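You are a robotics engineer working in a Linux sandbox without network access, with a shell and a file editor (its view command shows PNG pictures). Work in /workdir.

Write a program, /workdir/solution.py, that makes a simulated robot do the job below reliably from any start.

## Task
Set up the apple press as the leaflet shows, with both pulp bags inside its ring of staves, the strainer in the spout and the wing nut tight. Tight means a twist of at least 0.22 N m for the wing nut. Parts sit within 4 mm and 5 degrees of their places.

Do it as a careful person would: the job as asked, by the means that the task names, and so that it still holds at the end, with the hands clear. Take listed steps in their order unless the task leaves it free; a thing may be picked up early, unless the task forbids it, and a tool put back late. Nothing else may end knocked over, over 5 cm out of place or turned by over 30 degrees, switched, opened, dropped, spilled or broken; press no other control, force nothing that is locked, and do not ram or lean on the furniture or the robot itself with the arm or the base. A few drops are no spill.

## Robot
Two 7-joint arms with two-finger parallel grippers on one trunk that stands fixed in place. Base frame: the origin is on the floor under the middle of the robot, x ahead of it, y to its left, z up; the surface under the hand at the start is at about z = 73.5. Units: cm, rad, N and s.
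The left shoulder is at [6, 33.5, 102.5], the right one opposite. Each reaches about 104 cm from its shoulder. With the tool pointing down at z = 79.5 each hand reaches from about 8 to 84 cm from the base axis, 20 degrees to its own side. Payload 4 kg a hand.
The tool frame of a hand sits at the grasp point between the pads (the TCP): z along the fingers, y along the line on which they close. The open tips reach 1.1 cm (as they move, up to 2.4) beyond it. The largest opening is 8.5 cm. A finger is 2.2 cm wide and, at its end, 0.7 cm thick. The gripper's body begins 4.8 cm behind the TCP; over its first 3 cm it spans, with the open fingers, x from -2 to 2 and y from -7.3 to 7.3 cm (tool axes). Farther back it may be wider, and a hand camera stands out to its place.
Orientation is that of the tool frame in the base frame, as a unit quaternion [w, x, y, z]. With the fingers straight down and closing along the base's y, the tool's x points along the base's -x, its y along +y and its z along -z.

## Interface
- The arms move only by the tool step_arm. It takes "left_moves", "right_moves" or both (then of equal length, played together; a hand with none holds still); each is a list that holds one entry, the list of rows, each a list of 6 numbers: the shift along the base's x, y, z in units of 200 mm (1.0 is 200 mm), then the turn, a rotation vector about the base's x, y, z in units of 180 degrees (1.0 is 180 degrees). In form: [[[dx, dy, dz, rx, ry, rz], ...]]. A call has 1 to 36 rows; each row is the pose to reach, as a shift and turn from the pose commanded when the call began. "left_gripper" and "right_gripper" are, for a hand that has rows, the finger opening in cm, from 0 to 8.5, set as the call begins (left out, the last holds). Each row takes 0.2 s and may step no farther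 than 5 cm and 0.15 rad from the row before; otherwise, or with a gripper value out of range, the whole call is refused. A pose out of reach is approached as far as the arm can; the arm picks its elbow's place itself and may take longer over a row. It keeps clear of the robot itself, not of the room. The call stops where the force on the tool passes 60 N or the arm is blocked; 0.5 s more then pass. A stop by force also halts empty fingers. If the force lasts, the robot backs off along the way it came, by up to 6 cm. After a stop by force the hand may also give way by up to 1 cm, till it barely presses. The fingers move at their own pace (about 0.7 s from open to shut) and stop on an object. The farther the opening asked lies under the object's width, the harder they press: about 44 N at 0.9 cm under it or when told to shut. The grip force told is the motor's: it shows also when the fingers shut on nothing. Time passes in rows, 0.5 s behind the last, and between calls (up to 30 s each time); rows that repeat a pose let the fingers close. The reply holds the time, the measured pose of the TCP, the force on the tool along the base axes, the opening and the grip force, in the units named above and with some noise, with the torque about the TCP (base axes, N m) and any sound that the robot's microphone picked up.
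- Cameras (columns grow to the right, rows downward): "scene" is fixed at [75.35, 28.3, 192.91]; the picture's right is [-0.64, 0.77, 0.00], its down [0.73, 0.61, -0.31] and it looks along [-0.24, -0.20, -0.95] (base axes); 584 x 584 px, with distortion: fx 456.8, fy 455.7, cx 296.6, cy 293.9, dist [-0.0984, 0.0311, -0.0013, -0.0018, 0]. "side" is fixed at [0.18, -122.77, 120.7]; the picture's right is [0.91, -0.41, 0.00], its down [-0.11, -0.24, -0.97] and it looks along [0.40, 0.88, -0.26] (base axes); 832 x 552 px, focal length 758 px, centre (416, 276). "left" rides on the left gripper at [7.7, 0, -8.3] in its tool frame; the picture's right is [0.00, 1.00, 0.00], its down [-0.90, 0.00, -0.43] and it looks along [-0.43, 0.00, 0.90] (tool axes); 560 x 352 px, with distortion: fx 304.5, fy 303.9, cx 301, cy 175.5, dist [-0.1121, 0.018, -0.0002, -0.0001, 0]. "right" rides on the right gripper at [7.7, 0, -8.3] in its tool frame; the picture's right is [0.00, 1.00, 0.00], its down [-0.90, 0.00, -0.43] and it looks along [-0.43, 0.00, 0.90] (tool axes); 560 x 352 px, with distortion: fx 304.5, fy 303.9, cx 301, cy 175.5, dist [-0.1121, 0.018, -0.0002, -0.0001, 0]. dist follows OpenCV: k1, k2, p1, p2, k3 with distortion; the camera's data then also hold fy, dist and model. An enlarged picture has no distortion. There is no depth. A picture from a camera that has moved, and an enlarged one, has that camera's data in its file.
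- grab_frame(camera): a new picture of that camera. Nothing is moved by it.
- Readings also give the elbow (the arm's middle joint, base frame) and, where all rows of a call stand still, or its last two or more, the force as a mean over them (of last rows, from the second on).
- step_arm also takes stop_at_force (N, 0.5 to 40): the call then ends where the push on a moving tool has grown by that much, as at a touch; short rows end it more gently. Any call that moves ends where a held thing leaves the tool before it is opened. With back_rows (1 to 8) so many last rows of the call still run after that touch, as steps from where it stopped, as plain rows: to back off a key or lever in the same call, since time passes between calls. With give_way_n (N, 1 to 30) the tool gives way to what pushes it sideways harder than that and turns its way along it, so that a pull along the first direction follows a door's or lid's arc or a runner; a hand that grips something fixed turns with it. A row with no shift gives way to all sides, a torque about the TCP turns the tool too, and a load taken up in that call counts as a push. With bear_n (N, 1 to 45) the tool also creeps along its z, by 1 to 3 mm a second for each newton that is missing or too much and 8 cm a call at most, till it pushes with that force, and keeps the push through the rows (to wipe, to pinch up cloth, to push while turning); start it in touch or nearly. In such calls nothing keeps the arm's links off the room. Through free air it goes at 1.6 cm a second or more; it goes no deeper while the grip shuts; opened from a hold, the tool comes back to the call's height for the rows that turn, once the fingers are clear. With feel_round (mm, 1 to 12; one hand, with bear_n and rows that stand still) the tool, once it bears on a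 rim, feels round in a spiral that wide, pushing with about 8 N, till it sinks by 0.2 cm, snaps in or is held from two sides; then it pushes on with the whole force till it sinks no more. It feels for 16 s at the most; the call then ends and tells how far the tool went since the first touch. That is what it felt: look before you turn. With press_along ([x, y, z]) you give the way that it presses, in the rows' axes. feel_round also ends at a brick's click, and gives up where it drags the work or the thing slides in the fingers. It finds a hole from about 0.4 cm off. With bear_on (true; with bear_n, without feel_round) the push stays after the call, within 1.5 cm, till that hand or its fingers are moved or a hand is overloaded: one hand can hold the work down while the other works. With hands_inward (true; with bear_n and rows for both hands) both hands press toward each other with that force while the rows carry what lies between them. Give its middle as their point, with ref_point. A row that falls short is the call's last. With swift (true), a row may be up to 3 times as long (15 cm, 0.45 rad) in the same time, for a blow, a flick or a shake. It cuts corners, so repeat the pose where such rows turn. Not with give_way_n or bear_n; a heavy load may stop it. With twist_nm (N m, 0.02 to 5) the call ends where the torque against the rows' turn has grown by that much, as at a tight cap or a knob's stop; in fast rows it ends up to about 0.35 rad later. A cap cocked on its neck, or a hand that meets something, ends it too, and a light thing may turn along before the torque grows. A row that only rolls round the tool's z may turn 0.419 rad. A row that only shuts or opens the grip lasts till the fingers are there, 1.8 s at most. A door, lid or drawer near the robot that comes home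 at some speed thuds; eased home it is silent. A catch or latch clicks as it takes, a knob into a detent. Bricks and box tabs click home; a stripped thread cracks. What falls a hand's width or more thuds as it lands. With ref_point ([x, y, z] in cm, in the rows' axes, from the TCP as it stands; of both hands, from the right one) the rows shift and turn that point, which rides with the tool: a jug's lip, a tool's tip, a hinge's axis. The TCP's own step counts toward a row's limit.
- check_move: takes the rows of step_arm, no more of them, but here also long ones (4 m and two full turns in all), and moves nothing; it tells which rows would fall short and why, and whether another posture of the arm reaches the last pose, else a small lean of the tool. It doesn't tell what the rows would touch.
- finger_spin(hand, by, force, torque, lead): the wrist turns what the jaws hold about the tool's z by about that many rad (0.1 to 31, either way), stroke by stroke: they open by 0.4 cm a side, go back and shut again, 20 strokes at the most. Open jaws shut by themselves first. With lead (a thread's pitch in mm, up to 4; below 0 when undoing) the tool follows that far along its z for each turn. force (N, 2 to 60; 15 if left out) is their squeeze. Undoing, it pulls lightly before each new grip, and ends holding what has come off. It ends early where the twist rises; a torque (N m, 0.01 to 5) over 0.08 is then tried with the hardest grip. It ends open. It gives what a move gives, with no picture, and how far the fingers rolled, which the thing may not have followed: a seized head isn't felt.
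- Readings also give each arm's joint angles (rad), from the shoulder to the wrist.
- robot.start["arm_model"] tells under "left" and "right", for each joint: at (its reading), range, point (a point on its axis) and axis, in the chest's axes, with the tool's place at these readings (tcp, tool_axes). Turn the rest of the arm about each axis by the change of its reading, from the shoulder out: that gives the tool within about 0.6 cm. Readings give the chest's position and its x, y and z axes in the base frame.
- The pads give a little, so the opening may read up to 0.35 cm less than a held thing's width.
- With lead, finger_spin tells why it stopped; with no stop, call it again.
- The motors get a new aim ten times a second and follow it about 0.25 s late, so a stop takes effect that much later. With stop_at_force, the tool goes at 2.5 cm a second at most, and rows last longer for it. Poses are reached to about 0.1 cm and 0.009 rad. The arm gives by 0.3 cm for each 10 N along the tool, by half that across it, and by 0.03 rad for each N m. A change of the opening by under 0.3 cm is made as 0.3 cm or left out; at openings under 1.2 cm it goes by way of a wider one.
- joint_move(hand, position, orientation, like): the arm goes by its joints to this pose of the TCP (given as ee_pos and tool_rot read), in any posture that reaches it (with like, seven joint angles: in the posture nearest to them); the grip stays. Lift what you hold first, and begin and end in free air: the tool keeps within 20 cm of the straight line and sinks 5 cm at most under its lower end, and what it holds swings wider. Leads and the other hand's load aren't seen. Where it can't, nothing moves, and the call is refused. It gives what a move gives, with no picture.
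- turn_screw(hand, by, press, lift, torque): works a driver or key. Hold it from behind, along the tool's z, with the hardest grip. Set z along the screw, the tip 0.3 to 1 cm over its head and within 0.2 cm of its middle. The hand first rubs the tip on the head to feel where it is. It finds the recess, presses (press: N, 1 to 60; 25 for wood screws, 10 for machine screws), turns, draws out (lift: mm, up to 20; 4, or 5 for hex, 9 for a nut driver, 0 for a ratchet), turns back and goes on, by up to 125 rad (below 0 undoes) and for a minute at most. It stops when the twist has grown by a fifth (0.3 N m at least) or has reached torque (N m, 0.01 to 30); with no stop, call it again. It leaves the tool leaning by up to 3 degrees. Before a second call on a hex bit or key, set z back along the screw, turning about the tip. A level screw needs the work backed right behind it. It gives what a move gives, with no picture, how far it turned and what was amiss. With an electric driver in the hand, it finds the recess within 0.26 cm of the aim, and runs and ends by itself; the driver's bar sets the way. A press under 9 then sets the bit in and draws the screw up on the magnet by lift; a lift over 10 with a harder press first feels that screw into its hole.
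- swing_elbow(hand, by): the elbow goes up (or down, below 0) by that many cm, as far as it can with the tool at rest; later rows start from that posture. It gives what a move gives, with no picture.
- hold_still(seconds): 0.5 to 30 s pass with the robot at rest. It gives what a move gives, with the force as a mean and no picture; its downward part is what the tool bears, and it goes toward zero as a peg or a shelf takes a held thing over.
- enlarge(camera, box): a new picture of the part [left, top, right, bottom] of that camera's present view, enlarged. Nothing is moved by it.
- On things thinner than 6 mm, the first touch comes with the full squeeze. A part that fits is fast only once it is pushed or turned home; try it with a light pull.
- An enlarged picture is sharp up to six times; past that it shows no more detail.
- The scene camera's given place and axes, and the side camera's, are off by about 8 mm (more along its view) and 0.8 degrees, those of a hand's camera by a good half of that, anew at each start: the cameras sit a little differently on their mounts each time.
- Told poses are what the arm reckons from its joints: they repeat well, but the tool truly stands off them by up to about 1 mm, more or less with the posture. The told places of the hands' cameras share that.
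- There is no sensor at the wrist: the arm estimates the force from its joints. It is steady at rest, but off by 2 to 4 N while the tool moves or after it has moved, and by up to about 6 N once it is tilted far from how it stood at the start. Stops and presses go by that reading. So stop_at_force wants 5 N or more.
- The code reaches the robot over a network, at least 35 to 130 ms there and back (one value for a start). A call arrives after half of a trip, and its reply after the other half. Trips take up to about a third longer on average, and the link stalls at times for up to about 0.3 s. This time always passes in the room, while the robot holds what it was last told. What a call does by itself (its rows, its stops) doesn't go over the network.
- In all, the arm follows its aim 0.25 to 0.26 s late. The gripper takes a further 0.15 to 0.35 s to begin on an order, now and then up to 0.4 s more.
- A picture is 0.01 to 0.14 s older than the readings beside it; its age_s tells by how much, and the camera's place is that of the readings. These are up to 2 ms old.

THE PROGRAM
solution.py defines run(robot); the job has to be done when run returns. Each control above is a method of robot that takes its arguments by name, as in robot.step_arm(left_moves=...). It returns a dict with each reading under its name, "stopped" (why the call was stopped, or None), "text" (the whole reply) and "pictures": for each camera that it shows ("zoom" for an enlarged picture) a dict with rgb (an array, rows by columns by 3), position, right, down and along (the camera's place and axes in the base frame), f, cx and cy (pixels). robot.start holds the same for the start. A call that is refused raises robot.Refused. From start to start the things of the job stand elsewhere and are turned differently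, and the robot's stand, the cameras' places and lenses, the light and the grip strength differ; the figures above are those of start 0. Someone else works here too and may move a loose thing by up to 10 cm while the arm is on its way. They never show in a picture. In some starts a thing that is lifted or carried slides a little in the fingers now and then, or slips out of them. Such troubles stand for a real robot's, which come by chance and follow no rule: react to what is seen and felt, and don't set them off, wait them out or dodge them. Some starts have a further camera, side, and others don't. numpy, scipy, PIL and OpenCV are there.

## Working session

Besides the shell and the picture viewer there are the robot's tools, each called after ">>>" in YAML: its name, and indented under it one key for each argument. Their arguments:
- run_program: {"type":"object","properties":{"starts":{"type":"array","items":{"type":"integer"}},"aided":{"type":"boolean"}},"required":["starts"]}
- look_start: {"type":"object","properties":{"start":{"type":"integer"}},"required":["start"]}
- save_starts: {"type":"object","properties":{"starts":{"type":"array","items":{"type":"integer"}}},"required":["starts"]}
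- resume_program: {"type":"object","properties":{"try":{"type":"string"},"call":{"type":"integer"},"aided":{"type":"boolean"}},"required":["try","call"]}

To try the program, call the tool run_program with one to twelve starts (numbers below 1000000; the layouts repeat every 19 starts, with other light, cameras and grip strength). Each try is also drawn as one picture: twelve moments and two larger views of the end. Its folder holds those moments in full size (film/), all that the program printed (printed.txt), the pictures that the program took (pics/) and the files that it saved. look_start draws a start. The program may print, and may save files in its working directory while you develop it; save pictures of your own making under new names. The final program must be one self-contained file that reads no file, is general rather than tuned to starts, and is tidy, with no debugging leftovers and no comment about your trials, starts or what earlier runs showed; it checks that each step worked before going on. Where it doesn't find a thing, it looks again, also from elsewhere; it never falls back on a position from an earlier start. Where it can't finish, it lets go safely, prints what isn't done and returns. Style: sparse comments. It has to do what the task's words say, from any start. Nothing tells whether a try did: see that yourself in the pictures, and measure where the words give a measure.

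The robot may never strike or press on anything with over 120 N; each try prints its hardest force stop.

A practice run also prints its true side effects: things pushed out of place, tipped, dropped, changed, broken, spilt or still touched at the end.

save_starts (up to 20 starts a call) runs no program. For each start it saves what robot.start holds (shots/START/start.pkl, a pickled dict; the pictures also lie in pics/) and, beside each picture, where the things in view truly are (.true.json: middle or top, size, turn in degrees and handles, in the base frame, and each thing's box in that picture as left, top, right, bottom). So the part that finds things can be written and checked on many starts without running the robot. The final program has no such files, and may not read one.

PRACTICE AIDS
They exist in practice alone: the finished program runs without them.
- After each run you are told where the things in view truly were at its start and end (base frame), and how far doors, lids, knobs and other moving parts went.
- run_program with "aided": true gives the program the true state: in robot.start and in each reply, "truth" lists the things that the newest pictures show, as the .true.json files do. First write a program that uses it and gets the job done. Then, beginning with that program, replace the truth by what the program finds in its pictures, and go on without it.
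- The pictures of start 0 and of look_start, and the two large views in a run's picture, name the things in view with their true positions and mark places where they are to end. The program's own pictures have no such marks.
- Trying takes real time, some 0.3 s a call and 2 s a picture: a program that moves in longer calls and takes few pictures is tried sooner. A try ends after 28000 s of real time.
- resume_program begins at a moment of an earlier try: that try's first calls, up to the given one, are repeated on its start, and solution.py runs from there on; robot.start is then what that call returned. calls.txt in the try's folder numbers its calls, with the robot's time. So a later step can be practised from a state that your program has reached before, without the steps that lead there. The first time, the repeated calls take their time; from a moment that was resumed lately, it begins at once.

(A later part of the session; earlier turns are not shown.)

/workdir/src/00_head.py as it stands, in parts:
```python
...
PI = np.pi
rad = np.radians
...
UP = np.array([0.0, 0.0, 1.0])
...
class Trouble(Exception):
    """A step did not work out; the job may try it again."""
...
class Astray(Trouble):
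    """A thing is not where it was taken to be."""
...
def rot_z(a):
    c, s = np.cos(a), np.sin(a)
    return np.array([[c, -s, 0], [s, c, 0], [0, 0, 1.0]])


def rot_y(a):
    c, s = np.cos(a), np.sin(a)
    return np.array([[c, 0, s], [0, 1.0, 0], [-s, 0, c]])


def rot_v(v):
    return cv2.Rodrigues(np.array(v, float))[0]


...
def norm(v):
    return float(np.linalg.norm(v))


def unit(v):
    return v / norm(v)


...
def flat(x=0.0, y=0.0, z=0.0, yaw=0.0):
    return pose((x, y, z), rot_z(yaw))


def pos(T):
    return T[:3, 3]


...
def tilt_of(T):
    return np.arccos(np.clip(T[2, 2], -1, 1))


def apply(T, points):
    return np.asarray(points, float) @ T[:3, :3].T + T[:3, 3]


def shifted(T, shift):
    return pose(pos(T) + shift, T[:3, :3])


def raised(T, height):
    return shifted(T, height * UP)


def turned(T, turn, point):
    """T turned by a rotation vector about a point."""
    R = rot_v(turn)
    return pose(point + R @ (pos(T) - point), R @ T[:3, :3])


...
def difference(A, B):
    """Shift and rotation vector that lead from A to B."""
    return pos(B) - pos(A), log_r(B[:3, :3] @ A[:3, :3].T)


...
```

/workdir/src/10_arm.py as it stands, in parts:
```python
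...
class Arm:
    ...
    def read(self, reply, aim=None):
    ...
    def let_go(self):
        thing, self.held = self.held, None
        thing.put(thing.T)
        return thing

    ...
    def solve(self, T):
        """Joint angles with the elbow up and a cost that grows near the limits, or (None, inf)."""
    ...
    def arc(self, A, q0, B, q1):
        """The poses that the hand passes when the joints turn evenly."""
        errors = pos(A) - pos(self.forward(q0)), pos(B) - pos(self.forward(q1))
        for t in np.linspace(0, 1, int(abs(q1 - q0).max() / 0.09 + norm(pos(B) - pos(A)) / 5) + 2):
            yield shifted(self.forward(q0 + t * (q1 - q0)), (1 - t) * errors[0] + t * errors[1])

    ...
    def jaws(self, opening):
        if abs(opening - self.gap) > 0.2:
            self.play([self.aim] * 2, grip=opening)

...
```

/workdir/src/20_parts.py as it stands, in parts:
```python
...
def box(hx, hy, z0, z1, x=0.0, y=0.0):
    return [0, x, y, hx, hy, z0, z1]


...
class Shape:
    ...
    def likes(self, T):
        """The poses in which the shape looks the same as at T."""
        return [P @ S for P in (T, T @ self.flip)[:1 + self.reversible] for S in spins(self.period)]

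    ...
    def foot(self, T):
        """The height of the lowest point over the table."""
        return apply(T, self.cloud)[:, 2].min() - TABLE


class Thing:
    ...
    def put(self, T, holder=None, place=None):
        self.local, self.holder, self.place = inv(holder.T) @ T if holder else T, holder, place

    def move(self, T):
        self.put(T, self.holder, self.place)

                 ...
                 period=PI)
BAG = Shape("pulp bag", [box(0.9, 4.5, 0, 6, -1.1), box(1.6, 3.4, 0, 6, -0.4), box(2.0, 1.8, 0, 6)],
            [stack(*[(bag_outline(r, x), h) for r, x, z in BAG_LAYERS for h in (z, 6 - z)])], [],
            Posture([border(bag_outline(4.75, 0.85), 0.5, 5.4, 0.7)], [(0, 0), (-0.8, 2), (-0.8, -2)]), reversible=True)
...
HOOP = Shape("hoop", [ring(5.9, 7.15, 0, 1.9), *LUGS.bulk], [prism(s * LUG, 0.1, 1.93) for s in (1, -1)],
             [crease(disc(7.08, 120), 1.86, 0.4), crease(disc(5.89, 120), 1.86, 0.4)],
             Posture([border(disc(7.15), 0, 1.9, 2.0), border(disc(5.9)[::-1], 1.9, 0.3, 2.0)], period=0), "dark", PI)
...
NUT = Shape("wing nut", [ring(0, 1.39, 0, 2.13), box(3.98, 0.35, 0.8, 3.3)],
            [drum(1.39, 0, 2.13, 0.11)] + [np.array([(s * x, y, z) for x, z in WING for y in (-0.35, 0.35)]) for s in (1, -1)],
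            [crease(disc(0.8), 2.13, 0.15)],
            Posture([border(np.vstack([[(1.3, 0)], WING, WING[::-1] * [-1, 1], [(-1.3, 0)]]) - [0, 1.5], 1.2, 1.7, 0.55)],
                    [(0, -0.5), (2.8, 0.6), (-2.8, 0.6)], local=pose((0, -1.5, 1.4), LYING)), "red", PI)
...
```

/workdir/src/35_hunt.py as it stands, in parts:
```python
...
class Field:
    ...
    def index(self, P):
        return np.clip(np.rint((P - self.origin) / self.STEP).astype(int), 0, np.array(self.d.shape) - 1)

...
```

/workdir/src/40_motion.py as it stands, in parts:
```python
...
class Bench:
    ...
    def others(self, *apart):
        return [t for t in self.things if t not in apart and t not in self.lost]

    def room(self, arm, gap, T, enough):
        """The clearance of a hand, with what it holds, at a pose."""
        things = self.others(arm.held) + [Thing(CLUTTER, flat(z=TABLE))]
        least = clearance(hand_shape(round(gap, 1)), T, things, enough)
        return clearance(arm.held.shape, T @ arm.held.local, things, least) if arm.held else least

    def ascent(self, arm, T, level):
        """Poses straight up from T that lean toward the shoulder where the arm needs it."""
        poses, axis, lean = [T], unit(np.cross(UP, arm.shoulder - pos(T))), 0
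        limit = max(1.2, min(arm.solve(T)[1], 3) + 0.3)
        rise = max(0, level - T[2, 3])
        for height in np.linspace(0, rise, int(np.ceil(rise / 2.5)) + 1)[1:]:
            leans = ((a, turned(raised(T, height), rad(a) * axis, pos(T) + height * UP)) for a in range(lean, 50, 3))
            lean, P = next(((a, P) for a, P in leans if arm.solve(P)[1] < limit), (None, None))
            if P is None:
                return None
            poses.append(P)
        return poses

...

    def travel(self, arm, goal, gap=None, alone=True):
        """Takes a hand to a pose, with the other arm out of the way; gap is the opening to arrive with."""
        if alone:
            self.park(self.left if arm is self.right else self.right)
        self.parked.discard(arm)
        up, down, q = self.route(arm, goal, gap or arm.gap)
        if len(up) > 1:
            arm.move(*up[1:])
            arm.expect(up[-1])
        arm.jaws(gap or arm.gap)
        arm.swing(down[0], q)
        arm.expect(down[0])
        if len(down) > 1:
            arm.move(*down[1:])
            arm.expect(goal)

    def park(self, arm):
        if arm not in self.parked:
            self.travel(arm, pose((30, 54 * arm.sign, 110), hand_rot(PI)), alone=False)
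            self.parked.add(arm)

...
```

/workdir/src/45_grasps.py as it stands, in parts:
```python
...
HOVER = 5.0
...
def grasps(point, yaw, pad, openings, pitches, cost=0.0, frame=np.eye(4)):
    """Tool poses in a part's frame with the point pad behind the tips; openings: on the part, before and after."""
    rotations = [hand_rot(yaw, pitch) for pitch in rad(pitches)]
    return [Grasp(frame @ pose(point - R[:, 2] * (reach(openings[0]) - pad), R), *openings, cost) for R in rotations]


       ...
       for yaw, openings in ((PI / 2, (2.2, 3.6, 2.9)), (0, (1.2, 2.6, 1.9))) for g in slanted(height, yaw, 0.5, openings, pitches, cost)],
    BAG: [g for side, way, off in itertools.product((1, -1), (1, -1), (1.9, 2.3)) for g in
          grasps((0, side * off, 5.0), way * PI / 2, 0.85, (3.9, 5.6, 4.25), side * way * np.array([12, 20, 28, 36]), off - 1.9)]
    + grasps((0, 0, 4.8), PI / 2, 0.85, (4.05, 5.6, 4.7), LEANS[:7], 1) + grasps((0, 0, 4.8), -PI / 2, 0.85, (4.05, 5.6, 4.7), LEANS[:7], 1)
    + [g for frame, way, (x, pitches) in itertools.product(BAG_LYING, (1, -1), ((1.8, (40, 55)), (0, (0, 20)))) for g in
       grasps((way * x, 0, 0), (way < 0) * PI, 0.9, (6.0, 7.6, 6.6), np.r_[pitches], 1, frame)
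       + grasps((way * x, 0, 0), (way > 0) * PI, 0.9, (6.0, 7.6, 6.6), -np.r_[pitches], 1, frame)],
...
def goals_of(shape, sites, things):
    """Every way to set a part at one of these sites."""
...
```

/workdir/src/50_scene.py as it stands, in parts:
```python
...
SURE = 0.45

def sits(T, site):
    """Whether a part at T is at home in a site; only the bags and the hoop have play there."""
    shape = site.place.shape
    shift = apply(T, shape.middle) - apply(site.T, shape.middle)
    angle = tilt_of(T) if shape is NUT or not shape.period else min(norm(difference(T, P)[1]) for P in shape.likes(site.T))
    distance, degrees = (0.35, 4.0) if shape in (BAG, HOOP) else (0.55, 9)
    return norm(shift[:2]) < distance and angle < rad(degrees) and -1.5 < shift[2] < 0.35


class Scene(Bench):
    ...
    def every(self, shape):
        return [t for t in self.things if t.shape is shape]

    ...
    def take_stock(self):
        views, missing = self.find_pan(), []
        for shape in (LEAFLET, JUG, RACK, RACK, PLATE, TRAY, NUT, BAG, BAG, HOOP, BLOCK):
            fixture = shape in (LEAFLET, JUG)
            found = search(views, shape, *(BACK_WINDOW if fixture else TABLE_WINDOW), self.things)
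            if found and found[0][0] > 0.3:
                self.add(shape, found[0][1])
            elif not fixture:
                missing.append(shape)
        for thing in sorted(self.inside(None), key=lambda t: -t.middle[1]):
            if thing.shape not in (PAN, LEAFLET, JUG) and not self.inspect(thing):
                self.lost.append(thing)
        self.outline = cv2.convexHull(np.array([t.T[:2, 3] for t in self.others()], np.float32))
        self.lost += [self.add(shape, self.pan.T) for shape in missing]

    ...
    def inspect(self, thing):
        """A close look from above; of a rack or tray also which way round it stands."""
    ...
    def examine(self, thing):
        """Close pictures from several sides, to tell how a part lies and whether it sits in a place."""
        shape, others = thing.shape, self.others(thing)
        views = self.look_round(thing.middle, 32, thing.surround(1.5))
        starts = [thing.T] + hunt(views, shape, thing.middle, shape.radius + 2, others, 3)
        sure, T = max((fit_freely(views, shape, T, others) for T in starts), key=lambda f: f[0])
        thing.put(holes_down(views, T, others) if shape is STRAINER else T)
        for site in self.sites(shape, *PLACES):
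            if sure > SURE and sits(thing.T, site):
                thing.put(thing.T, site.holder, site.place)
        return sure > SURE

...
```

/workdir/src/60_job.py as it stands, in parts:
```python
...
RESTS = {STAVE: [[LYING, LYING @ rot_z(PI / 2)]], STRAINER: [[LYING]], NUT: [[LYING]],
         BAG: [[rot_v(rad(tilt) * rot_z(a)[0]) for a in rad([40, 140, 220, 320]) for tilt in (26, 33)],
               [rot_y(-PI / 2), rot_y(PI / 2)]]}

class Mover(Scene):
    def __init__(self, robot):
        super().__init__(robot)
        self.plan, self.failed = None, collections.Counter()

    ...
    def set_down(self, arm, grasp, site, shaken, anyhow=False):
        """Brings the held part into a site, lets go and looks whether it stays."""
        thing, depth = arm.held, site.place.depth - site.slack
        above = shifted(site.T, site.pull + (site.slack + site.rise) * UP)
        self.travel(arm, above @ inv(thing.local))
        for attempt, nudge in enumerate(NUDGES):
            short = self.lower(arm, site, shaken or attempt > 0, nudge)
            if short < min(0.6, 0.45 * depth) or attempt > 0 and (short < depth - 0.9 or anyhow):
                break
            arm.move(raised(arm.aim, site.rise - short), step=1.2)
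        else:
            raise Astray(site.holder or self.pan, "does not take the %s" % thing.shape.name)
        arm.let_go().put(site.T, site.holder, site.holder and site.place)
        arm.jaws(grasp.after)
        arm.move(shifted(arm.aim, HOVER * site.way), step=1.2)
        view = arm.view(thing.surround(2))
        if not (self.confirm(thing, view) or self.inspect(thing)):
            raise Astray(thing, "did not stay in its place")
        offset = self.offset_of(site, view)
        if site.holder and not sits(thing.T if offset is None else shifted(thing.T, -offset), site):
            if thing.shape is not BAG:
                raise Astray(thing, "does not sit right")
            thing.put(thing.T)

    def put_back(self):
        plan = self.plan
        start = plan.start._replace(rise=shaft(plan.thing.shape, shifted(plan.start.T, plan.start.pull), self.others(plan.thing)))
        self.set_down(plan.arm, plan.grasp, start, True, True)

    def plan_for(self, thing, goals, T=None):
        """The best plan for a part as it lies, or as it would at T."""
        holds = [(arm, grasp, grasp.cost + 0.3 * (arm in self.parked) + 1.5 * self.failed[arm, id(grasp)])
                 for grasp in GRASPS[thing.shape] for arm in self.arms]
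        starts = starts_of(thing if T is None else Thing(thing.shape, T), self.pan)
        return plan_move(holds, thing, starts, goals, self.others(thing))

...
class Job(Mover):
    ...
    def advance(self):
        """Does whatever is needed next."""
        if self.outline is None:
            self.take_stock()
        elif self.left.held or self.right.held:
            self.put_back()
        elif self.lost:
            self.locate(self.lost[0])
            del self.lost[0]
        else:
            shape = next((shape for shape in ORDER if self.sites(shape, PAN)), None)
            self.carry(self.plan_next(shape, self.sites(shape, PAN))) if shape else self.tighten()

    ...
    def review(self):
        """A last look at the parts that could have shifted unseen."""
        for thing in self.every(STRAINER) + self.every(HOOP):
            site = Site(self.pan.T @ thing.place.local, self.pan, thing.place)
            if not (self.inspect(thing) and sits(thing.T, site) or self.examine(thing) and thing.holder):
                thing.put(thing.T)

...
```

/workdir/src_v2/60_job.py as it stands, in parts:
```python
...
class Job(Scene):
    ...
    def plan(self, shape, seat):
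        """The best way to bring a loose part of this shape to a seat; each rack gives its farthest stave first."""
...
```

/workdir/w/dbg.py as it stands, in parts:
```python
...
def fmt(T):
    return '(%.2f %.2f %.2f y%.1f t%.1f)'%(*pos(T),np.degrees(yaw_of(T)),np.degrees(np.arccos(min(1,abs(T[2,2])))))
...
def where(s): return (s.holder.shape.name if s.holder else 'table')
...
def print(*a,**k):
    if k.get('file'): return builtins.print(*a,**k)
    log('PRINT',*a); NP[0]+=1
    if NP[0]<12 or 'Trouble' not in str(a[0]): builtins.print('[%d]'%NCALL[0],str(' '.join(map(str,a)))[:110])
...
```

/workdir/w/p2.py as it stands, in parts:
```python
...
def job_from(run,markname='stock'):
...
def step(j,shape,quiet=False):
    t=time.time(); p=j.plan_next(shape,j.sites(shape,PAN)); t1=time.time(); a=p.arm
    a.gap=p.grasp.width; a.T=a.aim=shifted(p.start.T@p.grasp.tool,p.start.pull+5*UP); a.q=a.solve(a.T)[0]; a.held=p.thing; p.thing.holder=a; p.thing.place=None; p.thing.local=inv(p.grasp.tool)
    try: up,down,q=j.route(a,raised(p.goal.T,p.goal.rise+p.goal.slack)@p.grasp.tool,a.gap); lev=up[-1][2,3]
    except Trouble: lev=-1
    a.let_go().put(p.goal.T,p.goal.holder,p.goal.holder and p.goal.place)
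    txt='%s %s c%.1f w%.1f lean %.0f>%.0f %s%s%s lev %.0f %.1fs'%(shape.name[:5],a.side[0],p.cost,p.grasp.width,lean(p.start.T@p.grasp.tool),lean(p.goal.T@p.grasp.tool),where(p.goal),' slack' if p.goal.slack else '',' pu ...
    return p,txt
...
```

View /workdir/w/a.png

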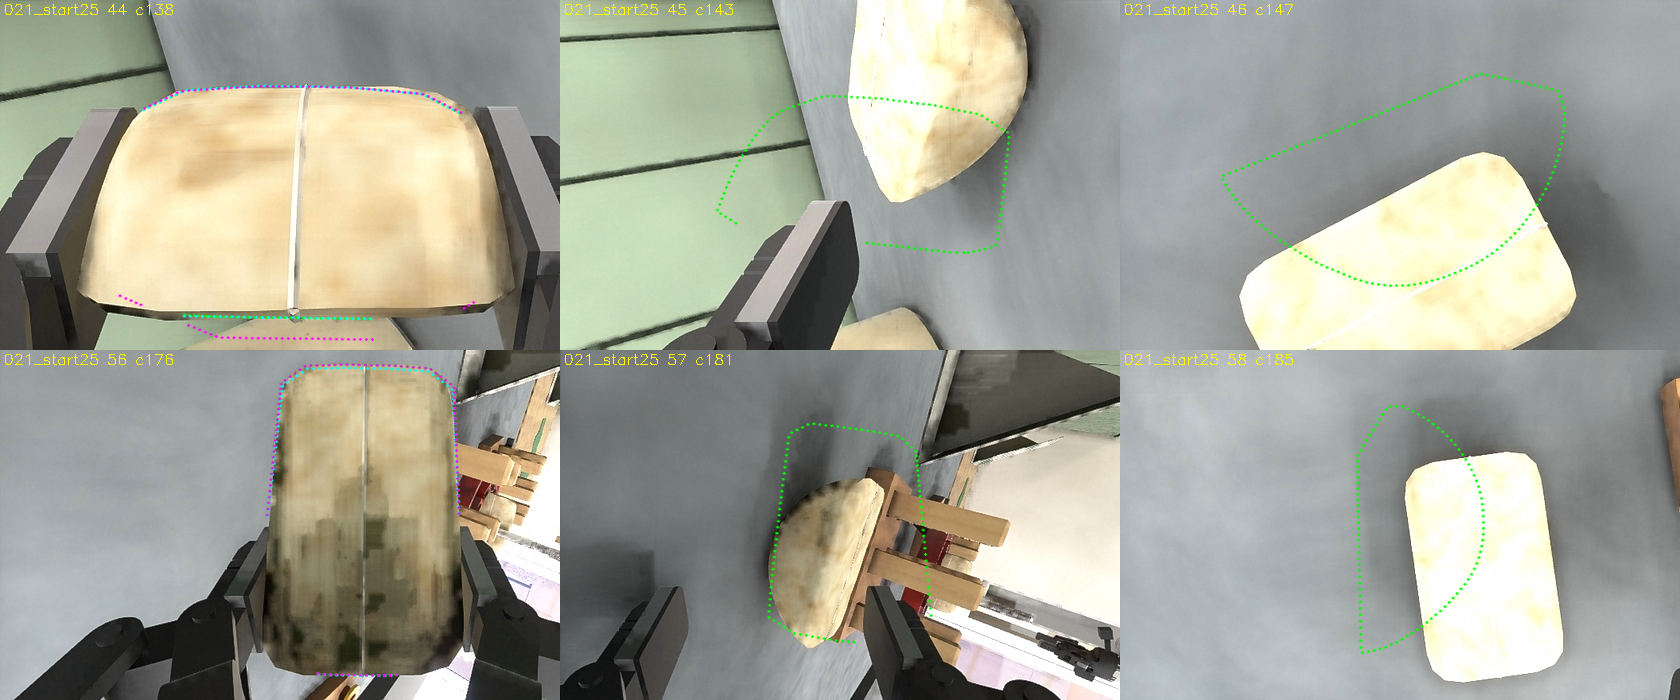

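```bash
cd /workdir && grep -n "PLAN" runs/021_start25/log.txt | tail -22 | cut -c1-170; sed -n '/^\[104[0-9]\] PLAN/,$p' runs/021_start25/log.txt | grep -v "fit" | cut -c1-200 | head -20; cat w/e10.py w/drops.py w/h1.py
```

```text
388:[277] PLAN pulp bag right cost 4.1 w 6.0 g 63 table (64.15 36.47 76.07 y17.4 t55.0) pull [0. 0.] -> table (34.10 13.29 79.14 y-114.2 t57.1) slack 0
446:[317] PLAN pulp bag left cost 7.5 w 6.0 g 70 table (37.97 16.18 76.26 y-79.9 t40.0) pull [0. 0.] -> table (64.96 41.98 79.14 y11.6 t57.6) slack 0
500:[356] PLAN pulp bag left cost 5.0 w 6.0 g 62 table (61.75 38.23 76.26 y-14.1 t40.0) pull [0. 0.] -> table (64.96 41.98 79.14 y11.6 t57.6) slack 0
552:[393] PLAN pulp bag left cost 5.1 w 6.0 g 72 table (61.75 38.14 76.26 y169.0 t40.0) pull [0. 0.] -> table (65.11 41.46 79.14 y-138.4 t57.6) slack 0
605:[431] PLAN pulp bag right cost 3.9 w 6.0 g 71 table (64.29 36.23 76.07 y19.7 t55.0) pull [0. 0.] -> table (34.10 13.29 79.14 y-114.2 t57.1) slack 0
664:[472] PLAN pulp bag right cost 1.0 w 6.0 g 66 table (38.29 13.90 76.49 y104.8 t0.0) pull [0. 0.] -> table (37.00 12.00 76.49 y90.0 t0.0) slack 0
687:[488] PLAN pulp bag left cost 5.6 w 6.0 g 62 table (36.91 14.54 76.26 y-87.7 t40.0) pull [0. 0.] -> table (64.96 41.98 79.14 y11.6 t57.6) slack 0
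741:[527] PLAN pulp bag left cost 3.7 w 6.0 g 64 table (61.77 37.99 76.26 y170.2 t40.0) pull [0. 0.] -> table (65.11 41.46 79.14 y-138.4 t57.6) slack 0
797:[568] PLAN pulp bag left cost 3.4 w 6.0 g 70 table (64.00 36.56 76.26 y14.9 t40.0) pull [0. 0.] -> table (64.96 41.98 79.14 y11.6 t57.6) slack 0
850:[606] PLAN pulp bag left cost 3.6 w 6.0 g 72 table (61.75 38.23 76.26 y166.2 t40.0) pull [0. 0.] -> table (65.11 41.46 79.14 y-138.4 t57.6) slack 0
904:[645] PLAN pulp bag right cost 4.1 w 6.0 g 71 table (63.98 36.33 76.07 y16.5 t55.0) pull [0. 0.] -> table (34.10 13.29 79.14 y-114.2 t57.1) slack 0
964:[687] PLAN pulp bag left cost 7.7 w 6.0 g 70 table (37.84 16.11 76.26 y-78.1 t40.0) pull [0. 0.] -> table (64.96 41.98 79.14 y11.6 t57.6) slack 0
1018:[726] PLAN pulp bag left cost 5.0 w 6.0 g 64 table (61.70 38.35 76.26 y163.6 t40.0) pull [0. 0.] -> table (65.11 41.46 79.14 y-138.4 t57.6) slack 0
1054:[751] PLAN pulp bag left cost 5.1 w 6.0 g 72 table (61.65 38.41 76.26 y169.3 t40.0) pull [0. 0.] -> table (65.11 41.46 79.14 y-138.4 t57.6) slack 0
1107:[789] PLAN pulp bag right cost 4.0 w 6.0 g 63 table (64.18 36.24 76.07 y18.3 t55.0) pull [0. 0.] -> table (34.10 13.29 79.14 y-114.2 t57.1) slack 0
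1168:[832] PLAN pulp bag right cost 1.0 w 6.0 g 66 table (38.34 13.88 76.49 y-76.4 t0.0) pull [0. 0.] -> table (37.00 12.00 76.49 y90.0 t0.0) slack 0
1191:[848] PLAN pulp bag left cost 5.3 w 6.0 g 62 table (36.99 14.45 76.26 y-89.7 t40.0) pull [0. 0.] -> table (64.96 41.98 79.14 y11.6 t57.6) slack 0
1245:[887] PLAN pulp bag left cost 3.6 w 6.0 g 70 table (61.65 38.27 76.26 y-14.0 t40.0) pull [0. 0.] -> table (64.96 41.98 79.14 y11.6 t57.6) slack 0
1297:[924] PLAN pulp bag left cost 3.6 w 6.0 g 64 table (61.76 38.20 76.26 y167.7 t40.0) pull [0. 0.] -> table (65.11 41.46 79.14 y-138.4 t57.6) slack 0
1350:[962] PLAN pulp bag left cost 3.4 w 6.0 g 72 table (64.11 36.24 76.26 y-162.1 t40.0) pull [0. 0.] -> table (65.11 41.46 79.14 y-138.4 t57.6) slack 0
1409:[1006] PLAN pulp bag right cost 4.1 w 6.0 g 63 table (63.96 36.44 76.07 y16.5 t55.0) pull [0. 0.] -> table (34.10 13.29 79.14 y-114.2 t57.1) slack 0
1467:[1046] PLAN pulp bag left cost 7.7 w 6.0 g 70 table (37.84 16.17 76.26 y-77.9 t40.0) pull [0. 0.] -> table (64.96 41.98 79.14 y11.6 t57.6) slack 0
[1046] PLAN pulp bag left cost 7.7 w 6.0 g 70 table (37.84 16.17 76.26 y-77.9 t40.0) pull [0. 0.] -> table (64.96 41.98 79.14 y11.6 t57.6) slack 0
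[1047]   join r   t2817 [ 30.02 -53.99 110.01] g 8.53 F [ 0.3 -0.4  1. ] M [ 0.03 -0.17  0.04]  
[1048]   step l 2 {'left_gripper': 7.6} t2818 [ 30.01  54.   110.02] g 7.6 F [ 1.6 -2.4  3.7] M [0.44 0.17 0.1 ]  
[1049]   join l   t2826 [37.81 16.14 84.28] g 7.6 F [ 1.  -2.9  4.7] M [ 1.   -0.01  0.1 ]  
[1050]   step l 3  t2827 [37.8  16.18 81.25] g 7.6 F [ 2.3 -3.2  4. ] M [0.95 0.16 0.02]  
[1052]   step l 4 {'stop_at_force': 9} t2831 [37.85 16.   76.27] g 7.6 F [ 0.5 -2.8  2.7] M [ 0.69 -0.15  0.11]  
[1053]   step l 2 {'left_gripper': 4.5} t2832 [37.84 16.01 76.28] g 6.05 F [ 0.4 -1.9  3.5] M [ 0.7  -0.21  0.13]  
[1054]   step l 6  t2834 [37.88 16.06 81.26] g 6.05 F [-0.2 -3.4  2.6] M [ 0.9  -0.11  0.03]  
[1054] PRINT Trouble: no free way for the left arm
[1054] PRINT Trouble: no free way for the left arm
[1054] PRINT Trouble: no free way for the left arm
[1054] PRINT Trouble: no free way for the left arm
[1054] PRINT Trouble: no free way for the left arm
[1054] PRINT Trouble: no free way for the left arm
[1054] PRINT Trouble: no free way for the left arm
[1054] PRINT Trouble: no free way for the left arm
[1054] PRINT Trouble: no free way for the left arm
[1054] PRINT Trouble: no free way for the left arm
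[1054] PRINT Trouble: no free way for the left arm
[1054] PRINT Trouble: no free way for the left arm
import traceback
TRUTH=[None]
_ga=Tap.__getattr__
def ga(s,n):
    f=_ga(s,n)
    def call(**k):
        out=f(**k)
        if out.get('truth'): TRUTH[0]=out['truth']
        return out
    return call
Tap.__getattr__=ga
def run(robot):
    j=Job(Tap(robot)); t0=_time.process_time(); drops=EXTRA['drops']=[]
    rng=np.random.default_rng(int(abs(robot.start['left_ee_pos'][0]*1000+robot.start['right_ee_pos'][1]*100)))
    try:
        j.take_stock(); mark(j,'stock')
        steps={s.shape:s for s in STEPS}
        # (shape, drop?)
        seq=[(STRAINER,1),(BAG,1),(BAG,rng.random()<.5),(STAVE,1),(STAVE,0),(STAVE,1),(STAVE,0),(STAVE,0),(STAVE,1),(STAVE,1),(WASHER,1),(BLOCK,1),(NUT,1),(HOOP,1),(PLATE,1)]
        used={}
        for shape,drop in seq:
            step=steps[shape]; seats=sorted(step.seats,key=lambda seat:-j.strain(pos(j.pan.T@seat))); seat=seats[used.get(shape,0)%len(seats)]
            t=None; natural=False
            try:
                p=j.plan(shape,seat); t=p.thing; a=p.arm; start=t.T.copy(); home=t.holder,t.local.copy()
                j.take(p)
                if not drop:
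                    j.set_down(p,step.depth,step.push,j.pan); used[shape]=used.get(shape,0)+1; continue
                up,down,q=j.route(a,raised(p.goal,shaft(shape,p.goal,j.others(t)))@inv(t.local))
                if rng.random()<.5 and len(up)>1:
                    path=between(up,2.,.1); f=rng.random(); kind='up'
                else:
                    if len(up)>1: a.move(*up[1:])
                    path=between(list(a.arc(a.T,a.q,down[0],q)),3.,.12); f=rng.random()**1.5; kind='swing'
                k=int(f*(len(path)-1))
                for i in range(0,k,30): a.play(path[i:min(i+30,k)])
                a.held=None; a.play(path[k:k+3],grip=min(8.5,a.gap+1.)); a.held=t; a.let_go()
            except Astray as e:
                log('NATURAL',e); natural=True; kind='natural'
                if 'slipped' not in str(e):
                    try: j.recover(e)
                    except Trouble: j.things.remove(t)
                    continue
            except Trouble as e:
                log('TROUBLE',e)
                if any(a.held for a in j.arms): raise
                continue
            last=t.T.copy(); j.things.remove(t); P=np.r_[t.middle[:2],TABLE+3]
            vs=j.look_round(P)
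            drops.append(dict(shape=nameof(shape),kind=kind,last=last,start=start,pics=[v.id for v in vs],things=[(nameof(o.shape),o.T) for o in j.things],truth=TRUTH[0],call=NCALL[0]))
            log('DROP',shape.name,kind,fmt(start),fmt(last),[v.id for v in vs]); mark(j,'drop%d'%len(drops))
        print('done')
    except Exception as e:
        log('FAILED',traceback.format_exc()); print('FAILED',repr(e)[:150])
    finally: log('cpu',_time.process_time()-t0); dump()
from lib import *
import sys
def alldrops(pat='019_*'):
    out=[]
    for d in sorted(glob.glob('/workdir/runs/'+pat)):
        o=load(d.split('/')[-1])
        for k,dr in enumerate(o['extra'].get('drops',[])):
            dr.update(run=d[-2:],k=k,V=o['V'],sh=globals()[dr['shape']],th=[Thing(globals()[n],T) for n,T in dr['things']]); out.append(dr)
    return out
def crop(v,P,im=None,h=120):
    im=v.rgb[:,:,::-1] if im is None else im
    u=v.project(np.array(P)); im=cv2.copyMakeBorder(im,h*2,h*2,h*2,h*2,0); x,y=np.clip(u,-h,[560+h,352+h]).astype(int)+2*h
    return im[y-h:y+h,x-h:x+h].copy()
if __name__=='__main__':
    ims=[]
    for dr in sorted(alldrops(),key=lambda d:d["shape"]):
        if dr['shape'] in sys.argv[1:]:
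            v=dr['V'](dr['pics'][0]); im=crop(v,np.r_[apply(dr['last'],dr['sh'].middle)[:2],76.5])
            cv2.putText(im,'%s.%d %s h%.0f'%(dr['run'],dr['k'],dr['kind'][:3],dr['last'][2,3]-dr['start'][2,3]),(3,14),0,.5,(0,255,255),1); ims.append(im)
    sheet([cv2.resize(i,(192,192),interpolation=cv2.INTER_AREA) for i in ims],10)
from drops import *
ims=[]
names=sys.argv[2:]
for dr in sorted(alldrops(),key=lambda d:d["shape"]):
    tag='%s.%d'%(dr['run'],dr['k'])
    if dr['shape'] in names or tag in names:
        vs=[dr['V'](i) for i in dr['pics']]; sh=dr['sh']; t0=time.time(); th=dr['th']
        out=[]
        for h in th:
            for pl in PLACES.get(h.shape,()):
                T=h.T@pl.local
                if pl.shape is sh and not any(t.shape is sh and norm(pos(t.T)-pos(T))<1 for t in th) and evidence(vs,sh,T,th)>.1:
                    T=fit(vs,sh,T,th); out.append((evidence(vs,sh,T,th)+.08,T,'site'))
        if not(out and max(o[0] for o in out)>.75):
          for T in hunt(vs,sh,apply(dr['last'],sh.middle),22,th):
            if sh is HOOP: T=hoop_pose(vs,T,th)
            T=fit_freely(vs,sh,T,th); out.append((evidence(vs,sh,T,th),T,'hunt'))
        out.sort(key=lambda o:-o[0]); s,T,kind=out[0]; m=apply(T,sh.middle)
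        tr=[norm(np.array(t['centre'])-m) for t in dr['truth'] if sh.name in t['name']]
        other=[o[0] for o in out if norm(apply(o[1],sh.middle)-m)>2]
        print(tag,dr['shape'],'%.0fs'%(time.time()-t0),kind,'%.2f'%s,m.round(1),'tilt %.0f'%np.degrees(tilt_of(T)),'err %.2f'%min(tr) if tr else '','next %.2f'%other[0] if other else '',flush=True)
        if kind=='site' and s>.6: continue
        v=vs[0]; im=crop(v,m if s>.35 else np.r_[apply(dr['last'],sh.middle)[:2],76.5],draw(v,[(sh,T)]),80)
        cv2.putText(im,'%s %.2f'%(tag,s),(3,14),0,.5,(0,255,255),1); ims.append(im)
sheet(ims,10,'/workdir/w/%s.png'%sys.argv[1])
```

```bash
cd /workdir/w && python drops.py STAVE STRAINER BAG WASHER; grep -h "slipped" ../runs/0{13,14,15,16,17,18,20,21}*/log.txt 2>/dev/null | cut -c1-100 | head -40
```

```text
[144] ASTRAY the stave slipped out of the fingers (56.95 32.83 78.43 y-172.5 t0.3)
[333] ASTRAY the hoop slipped out of the fingers (50.73 -37.81 86.30 y-25.5 t0.1)
[240] ASTRAY the stave slipped out of the fingers (49.22 21.03 78.64 y-0.2 t0.1)
[73] ASTRAY the strainer slipped out of the fingers (29.12 30.81 87.87 y-99.8 t0.1)
[355] ASTRAY the hoop slipped out of the fingers (53.43 -43.03 78.10 y8.3 t0.2)
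[116] ASTRAY the pulp bag slipped out of the fingers (46.32 30.71 99.84 y59.3 t0.2)
    raise Astray(self.let_go(), "slipped out of the fingers")
<run_path>.Astray: the pulp bag slipped out of the fingers
[109] PRINT Trouble: the pulp bag slipped out of the fingers
[734] PRINT Trouble: the pulp bag slipped out of the fingers
```

View /workdir/w/a.png

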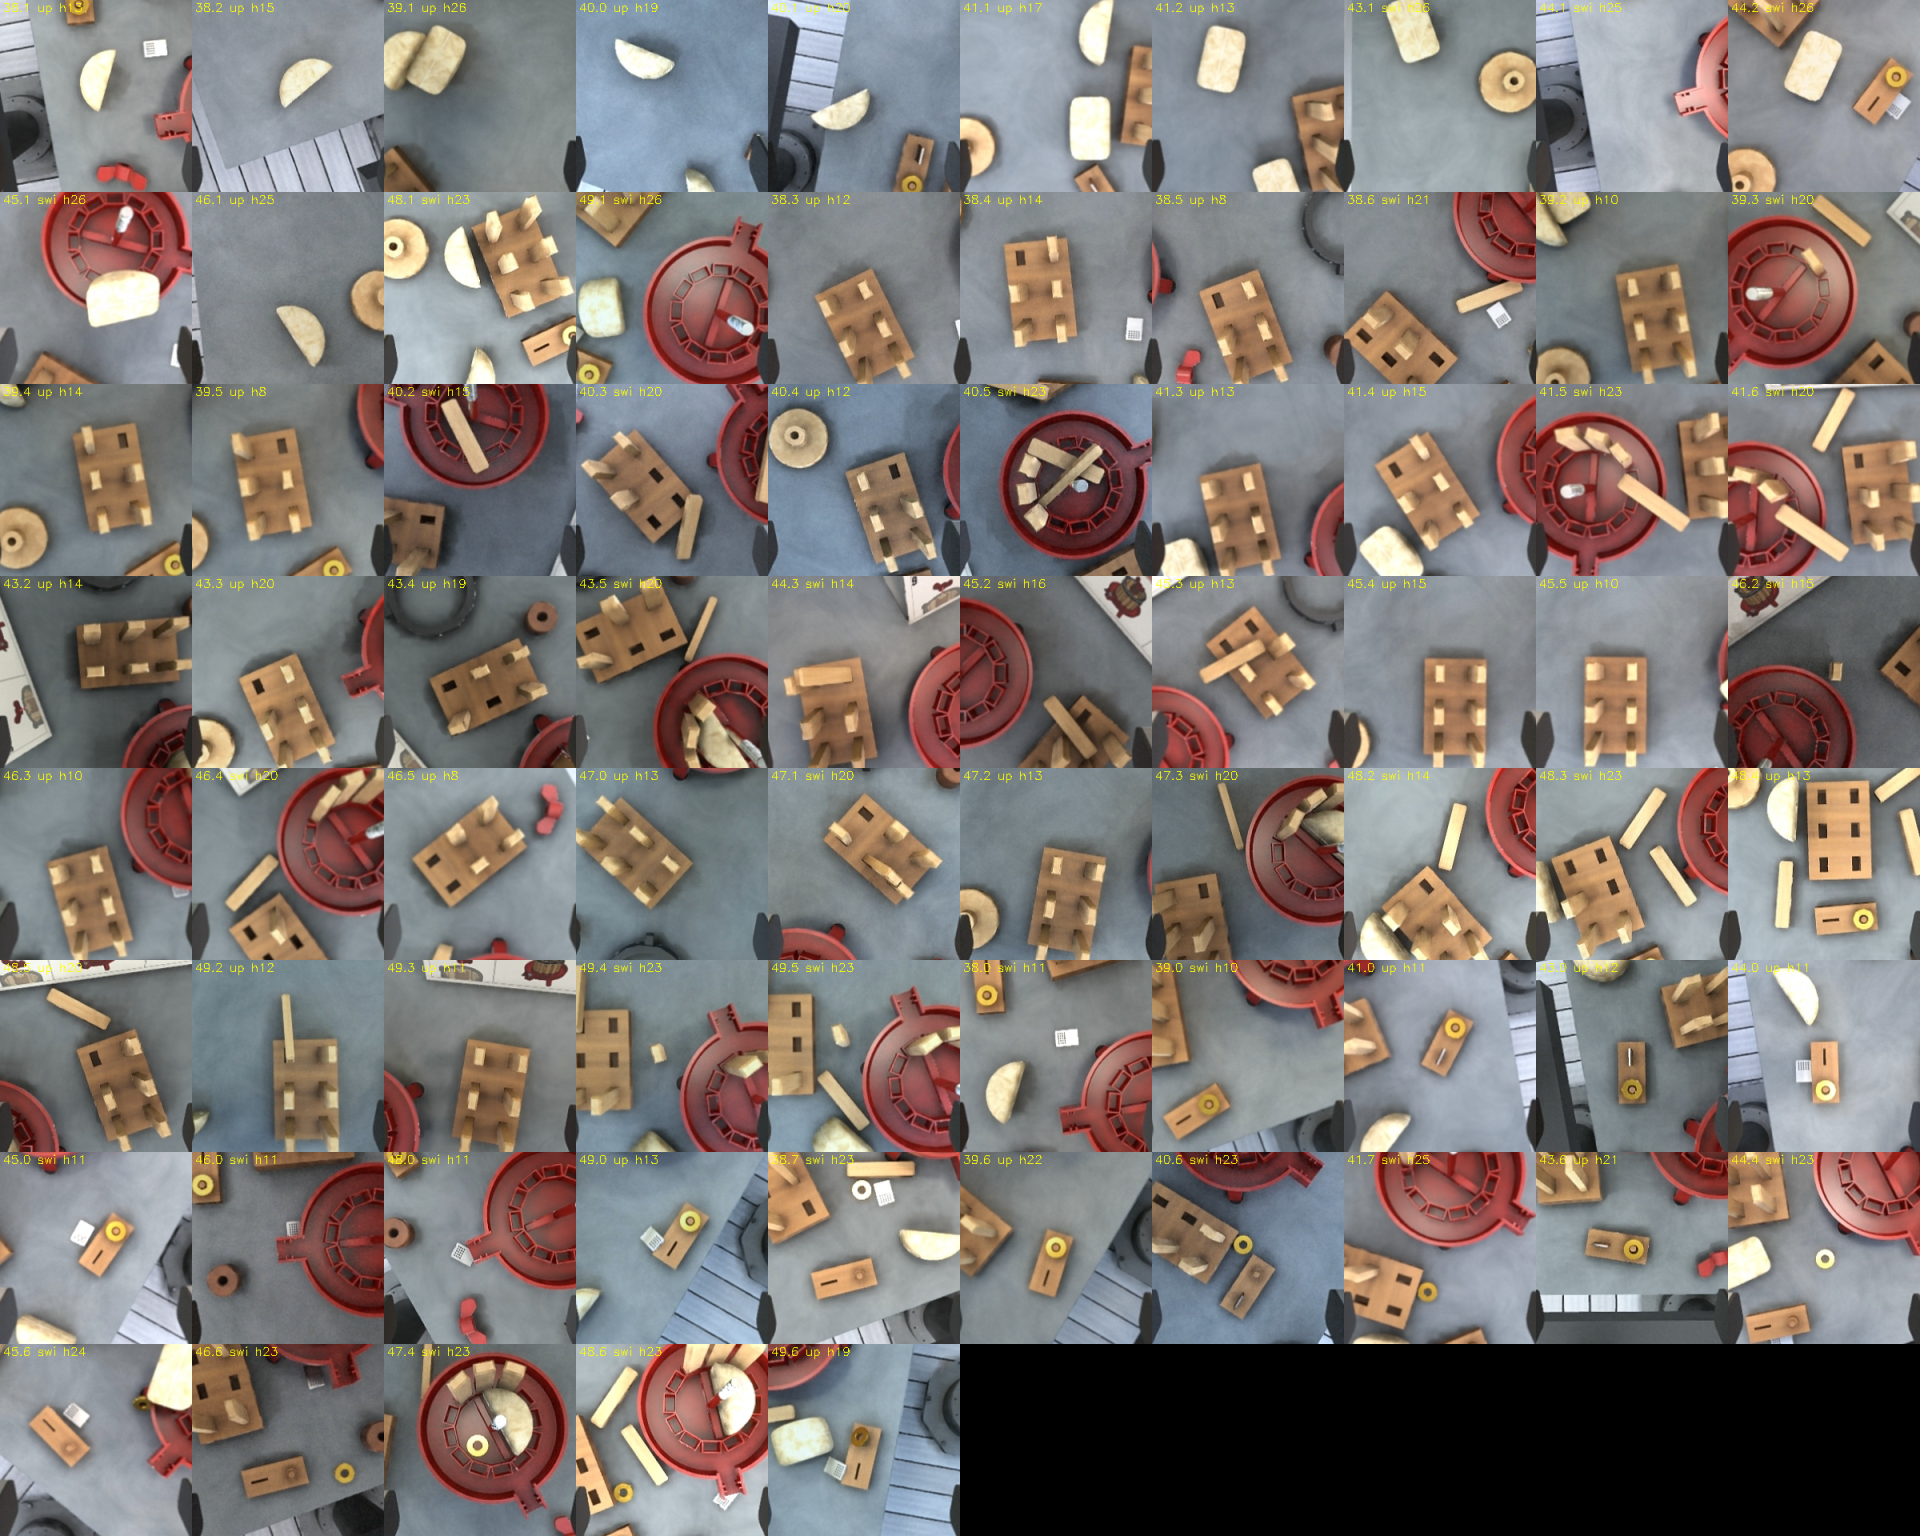

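```bash
cd /workdir && python - <<'E'
import re
def sub(f,a,b,n=1):
    s=open(f).read(); assert s.count(a)>=1,(f,a); open(f,'w').write(s.replace(a,b,n))
s=open('src/40_motion.py').read()
i=s.index('    def ascent('); j=s.index('    def travel(')
s=s[:i]+'''    def ascent(self, arm, T, gap):
        """Poses up from T as far as the arm gets, leaning toward its shoulder or away where it needs that."""
        poses, axis, lean = [T], unit(np.cross(UP, arm.shoulder - pos(T))), 0
        limit = max(1.2, min(arm.solve(T)[1], 3) + 0.3)
        for height in np.arange(2.5, 127 - T[2, 3], 2.5):
            for lean in lean + np.array([0, 3, -3, 6, -6, 10, -10, 15, -15]):
                P = turned(raised(T, height), rad(lean) * axis, pos(T) + height * UP)
                if arm.solve(P)[1] < limit and (lean == 0 or self.room(arm, gap, P, 0.2) >= 0.2):
                    poses.append(P)
                    break
            else:
                break
        return poses

    def route(self, arm, goal, gap):
        """The lowest way up, across by the joints and down that keeps clear of everything."""
        ends, best = (self.ascent(arm, arm.aim, arm.gap), self.ascent(arm, goal, gap)), (0, None)
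        for level in np.arange(min(arm.T[2, 3], goal[2, 3], 120) + 1.2, 128, 2.5):
            up, down = [[T for T in poses if T[2, 3] < level] or poses[:1] for poses in ends]
            q0, q1 = arm.solve(up[-1])[0] if len(up) > 1 else arm.q, arm.solve(down[-1])[0]
            least = 3.5
            for T in arm.arc(up[-1], q0, down[-1], q1) if q1 is not None else ():
                least = self.room(arm, gap, T, least)
                if least <= best[0]:
                    break
            if least > best[0] and q1 is not None:
                best = least, (up, down[::-1], q1)
            if best[0] >= 3.5:
                break
        if best[0] <= max(0, 0.9 * min(self.room(arm, gap, T, 1) for T in (arm.T, goal))):
            raise Trouble("no free way for the %s arm" % arm.side)
        return best[1]

'''+s[j:]
open('src/40_motion.py','w').write(s)
sub('src/50_scene.py','found[0][0] > 0.3:\n                self.add','found[0][0] > (0.45 if fixture else 0.3):\n                self.add')
E
cat > w/p3.py <<'E'
from p2 import *
j=job_from('021_start25','c1046')
for t in j.things[:]:
    if t.shape is BAG: print_=builtins.print; print_(fmt(t.T),where(t))
t0=time.time()
for k in range(3): builtins.print(step(j,BAG)[1])
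E
cd w && python p3.py
```

```text
(54.17 0.47 78.50 y-80.2 t0.0) pan
(35.42 13.16 75.50 y95.1 t90.0) table
pulp  l c6.2 w6.0 lean 40>58 table lev 89 4.1s
pulp  l c3.1 w3.9 lean 25>12 pan lev 104 0.4sTraceback (most recent call last):
  File "/workdir/w/p3.py", line 6, in <module>
    for k in range(3): builtins.print(step(j,BAG)[1])
                                      ~~~~^^^^^^^
  File "/workdir/w/p2.py", line 17, in step
    t=time.time(); p=j.plan_next(shape,j.sites(shape,PAN)); t1=time.time(); a=p.arm
                     ~~~~~~~~~~~^^^^^^^^^^^^^^^^^^^^^^^^^^
  File "/workdir/src/60_job.py", line 166, in plan_next
    raise Hopeless("there is no way to bring the %s to its place" % shape.name)
lib.Hopeless: there is no way to bring the pulp bag to its place
```

```bash
cd /workdir && cat > w/ed.py <<'E'
def sub(f,a,b,n=1):
    f='/workdir/src/'+[x for x in __import__('os').listdir('/workdir/src') if x.startswith(str(f).zfill(2))][0]
    s=open(f).read(); assert s.count(a)>=1,(f,a); open(f,'w').write(s.replace(a,b,n))
E
cd w && python - <<'E'
from ed import sub
sub(20,'[box(0.9, 4.5, 0, 6, -1.1), box(1.6, 3.4, 0, 6, -0.4), box(2.0, 1.8, 0, 6)]',
       '[box(0.9, 4.5, 0.7, 5.3, -1.1), box(0.75, 4.0, 0, 6, -1.0), box(1.6, 3.2, 0.7, 5.3, -0.4),\n                         box(1.5, 2.2, 0, 6, -0.2), box(2.0, 1.8, 0.7, 5.3)]')
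sub(45,'''    BAG: [g for side, way, off in itertools.product((1, -1), (1, -1), (1.9, 2.3)) for g in
          grasps((0, side * off, 5.0), way * PI / 2, 0.85, (3.9, 5.6, 4.25), side * way * np.array([12, 20, 28, 36]), off - 1.9)]''',
'''    BAG: [g for side, way, (off, before, cost) in itertools.product((1, -1), (1, -1), ((1.9, 5.6, 0), (2.3, 5.6, 0.4), (2.2, 4.3, 2)))
          for g in grasps((0, side * off, 5.0), way * PI / 2, 0.85, (3.9, before, 4.25), side * way * np.array([12, 20, 28, 36]), cost)]''')
sub(45,'((1.8, (40, 55)), (0, (0, 20))))','((2.0, (45, 58, 70)), (0, (0, 20))))')
sub(45,'(6.0, 7.6, 6.6)','(6.0, 7.6, 6.8)',2)
sub(60,'''BAG: [[rot_v(rad(tilt) * rot_z(a)[0]) for a in rad([40, 140, 220, 320]) for tilt in (26, 33)],
               [rot_y(-PI / 2), rot_y(PI / 2)]]}''','''BAG: [[rot_v((way * tilt, 0, 0)) for way in (1, -1)] for tilt in rad([25, 29, 34])] + [[rot_y(-PI / 2), rot_y(PI / 2)]]}''')
sub(50,'''def sits(T, site):
    """Whether a part at T is at home in a site; only the bags and the hoop have play there."""
    shape = site.place.shape
    shift = apply(T, shape.middle) - apply(site.T, shape.middle)
    angle = tilt_of(T) if shape is NUT or not shape.period else min(norm(difference(T, P)[1]) for P in shape.likes(site.T))
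    distance, degrees = (0.35, 4.0) if shape in (BAG, HOOP) else (0.55, 9)
    return norm(shift[:2]) < distance and angle < rad(degrees) and -1.5 < shift[2] < 0.35
''','''def misfit(T, site):
    """How far a part at T is from its home in a site, where 1 is too far; only the bags and the hoop have play there."""
    shape = site.place.shape
    shift = apply(T, shape.middle) - apply(site.T, shape.middle)
    angle = tilt_of(T) if shape is NUT or not shape.period else min(norm(difference(T, P)[1]) for P in shape.likes(site.T))
    distance, degrees = (0.4, 5) if shape in (BAG, HOOP) else (0.55, 9)
    return max(norm(shift[:2]) / distance, angle / rad(degrees), shift[2] / 0.35, -shift[2] / 1.5)
''')
sub(50,'sure > SURE and sits(thing.T, site)','sure > SURE and misfit(thing.T, site) < 1')
sub(60,'''        if site.holder and not sits(thing.T if offset is None else shifted(thing.T, -offset), site):
            if thing.shape is not BAG:
                raise Astray(thing, "does not sit right")
            thing.put(thing.T)
''','''        miss = misfit(thing.T if offset is None else shifted(thing.T, -offset), site) if site.holder else 0
        if thing.shape is BAG and miss > 0.8:
            self.askew[thing] += 1
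            if self.askew[thing] < 3 + 3 * (miss > 1) and self.plan_for(thing, goals_of(BAG, [site], self.others(thing))):
                thing.put(thing.T)
        elif miss > 1:
            raise Astray(thing, "does not sit right")
''')
sub(60,'self.plan, self.failed = None, collections.Counter()','self.plan, self.failed, self.askew = None, collections.Counter(), collections.Counter()')
sub(60,'self.inspect(thing) and sits(thing.T, site) or','self.inspect(thing) and misfit(thing.T, site) < 1 or')
sub(60,'''        if self.left.held or self.right.held:
            with contextlib.suppress(*self.troubles):
                self.put_back()
        for arm in self.arms:
            with contextlib.suppress(*self.troubles):
                self.park(arm)
''','''        """Sets down what is still held, at its source or else right below, and takes the hands clear."""
        with contextlib.suppress(*self.troubles):
            if self.left.held or self.right.held:
                self.put_back()
        for arm in self.arms:
            with contextlib.suppress(*self.troubles):
                if arm.held:
                    arm.move(raised(arm.aim, -arm.held.shape.foot(arm.held.T) - 0.5), stop_at_force=8)
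                    arm.let_go()
                    arm.jaws(self.plan.grasp.after)
                    arm.move(raised(arm.aim, HOVER))
        for arm in self.arms:
            with contextlib.suppress(*self.troubles):
                self.park(arm)
''')
E
cat > p3.py <<'E'
from p2 import *
P=builtins.print
for m in ('c127','c165','c202','c1046','c317','c472'):
    j=job_from('021_start25',m)
    p,txt=step(j,BAG); P(m,txt,'tilt %.0f'%np.degrees(np.arccos(abs(p.goal.T[2,2]))),fmt(p.goal.T@p.grasp.tool),p.goal.way)
j=job_from('021_start42','c102')
b=[t for t in j.every(BAG) if not t.holder][0]
for yaw in (85.3,93):
    b.put(flat(51.31,15.48,78.5,rad(yaw))); P(step(j,BAG)[1])
E
python p3.py
```

```text
c127 pulp  l c4.4 w6.0 lean 58>66 table lev 101 3.9s tilt 29 (65.48 43.03 79.44 y-151.3 t65.7) [-0.58  0.81  0.  ]
c165 pulp  r c4.6 w6.0 lean 58>66 table lev 96 3.3s tilt 29 (32.85 11.94 79.44 y91.3 t65.7) [-1.   0.1  0. ]
c202 pulp  l c6.5 w6.0 lean 45>70 table lev 89 2.8s tilt 29 (65.85 43.14 79.37 y-168.8 t70.0) [-0.32  0.95  0.  ]
c1046 pulp  r c1.0 w6.0 lean 0>0 table lev 84 3.7s tilt 90 (37.00 12.00 76.49 y90.0 t0.0) [-0.  0.  1.]
c317 pulp  l c9.2 w6.0 lean 45>70 table lev 91 3.5s tilt 29 (65.85 43.14 79.37 y-168.8 t70.0) [-0.32  0.95  0.  ]
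c472 pulp  r c1.0 w6.0 lean 0>0 table lev 84 3.7s tilt 90 (37.00 12.00 76.49 y90.0 t0.0) [-0.  0.  1.]
pulp  l c4.2 w3.9 lean 20>20 pan lev 105 0.8s
pulp  l c4.6 w3.9 lean 20>20 pan lev 105 0.4s
```

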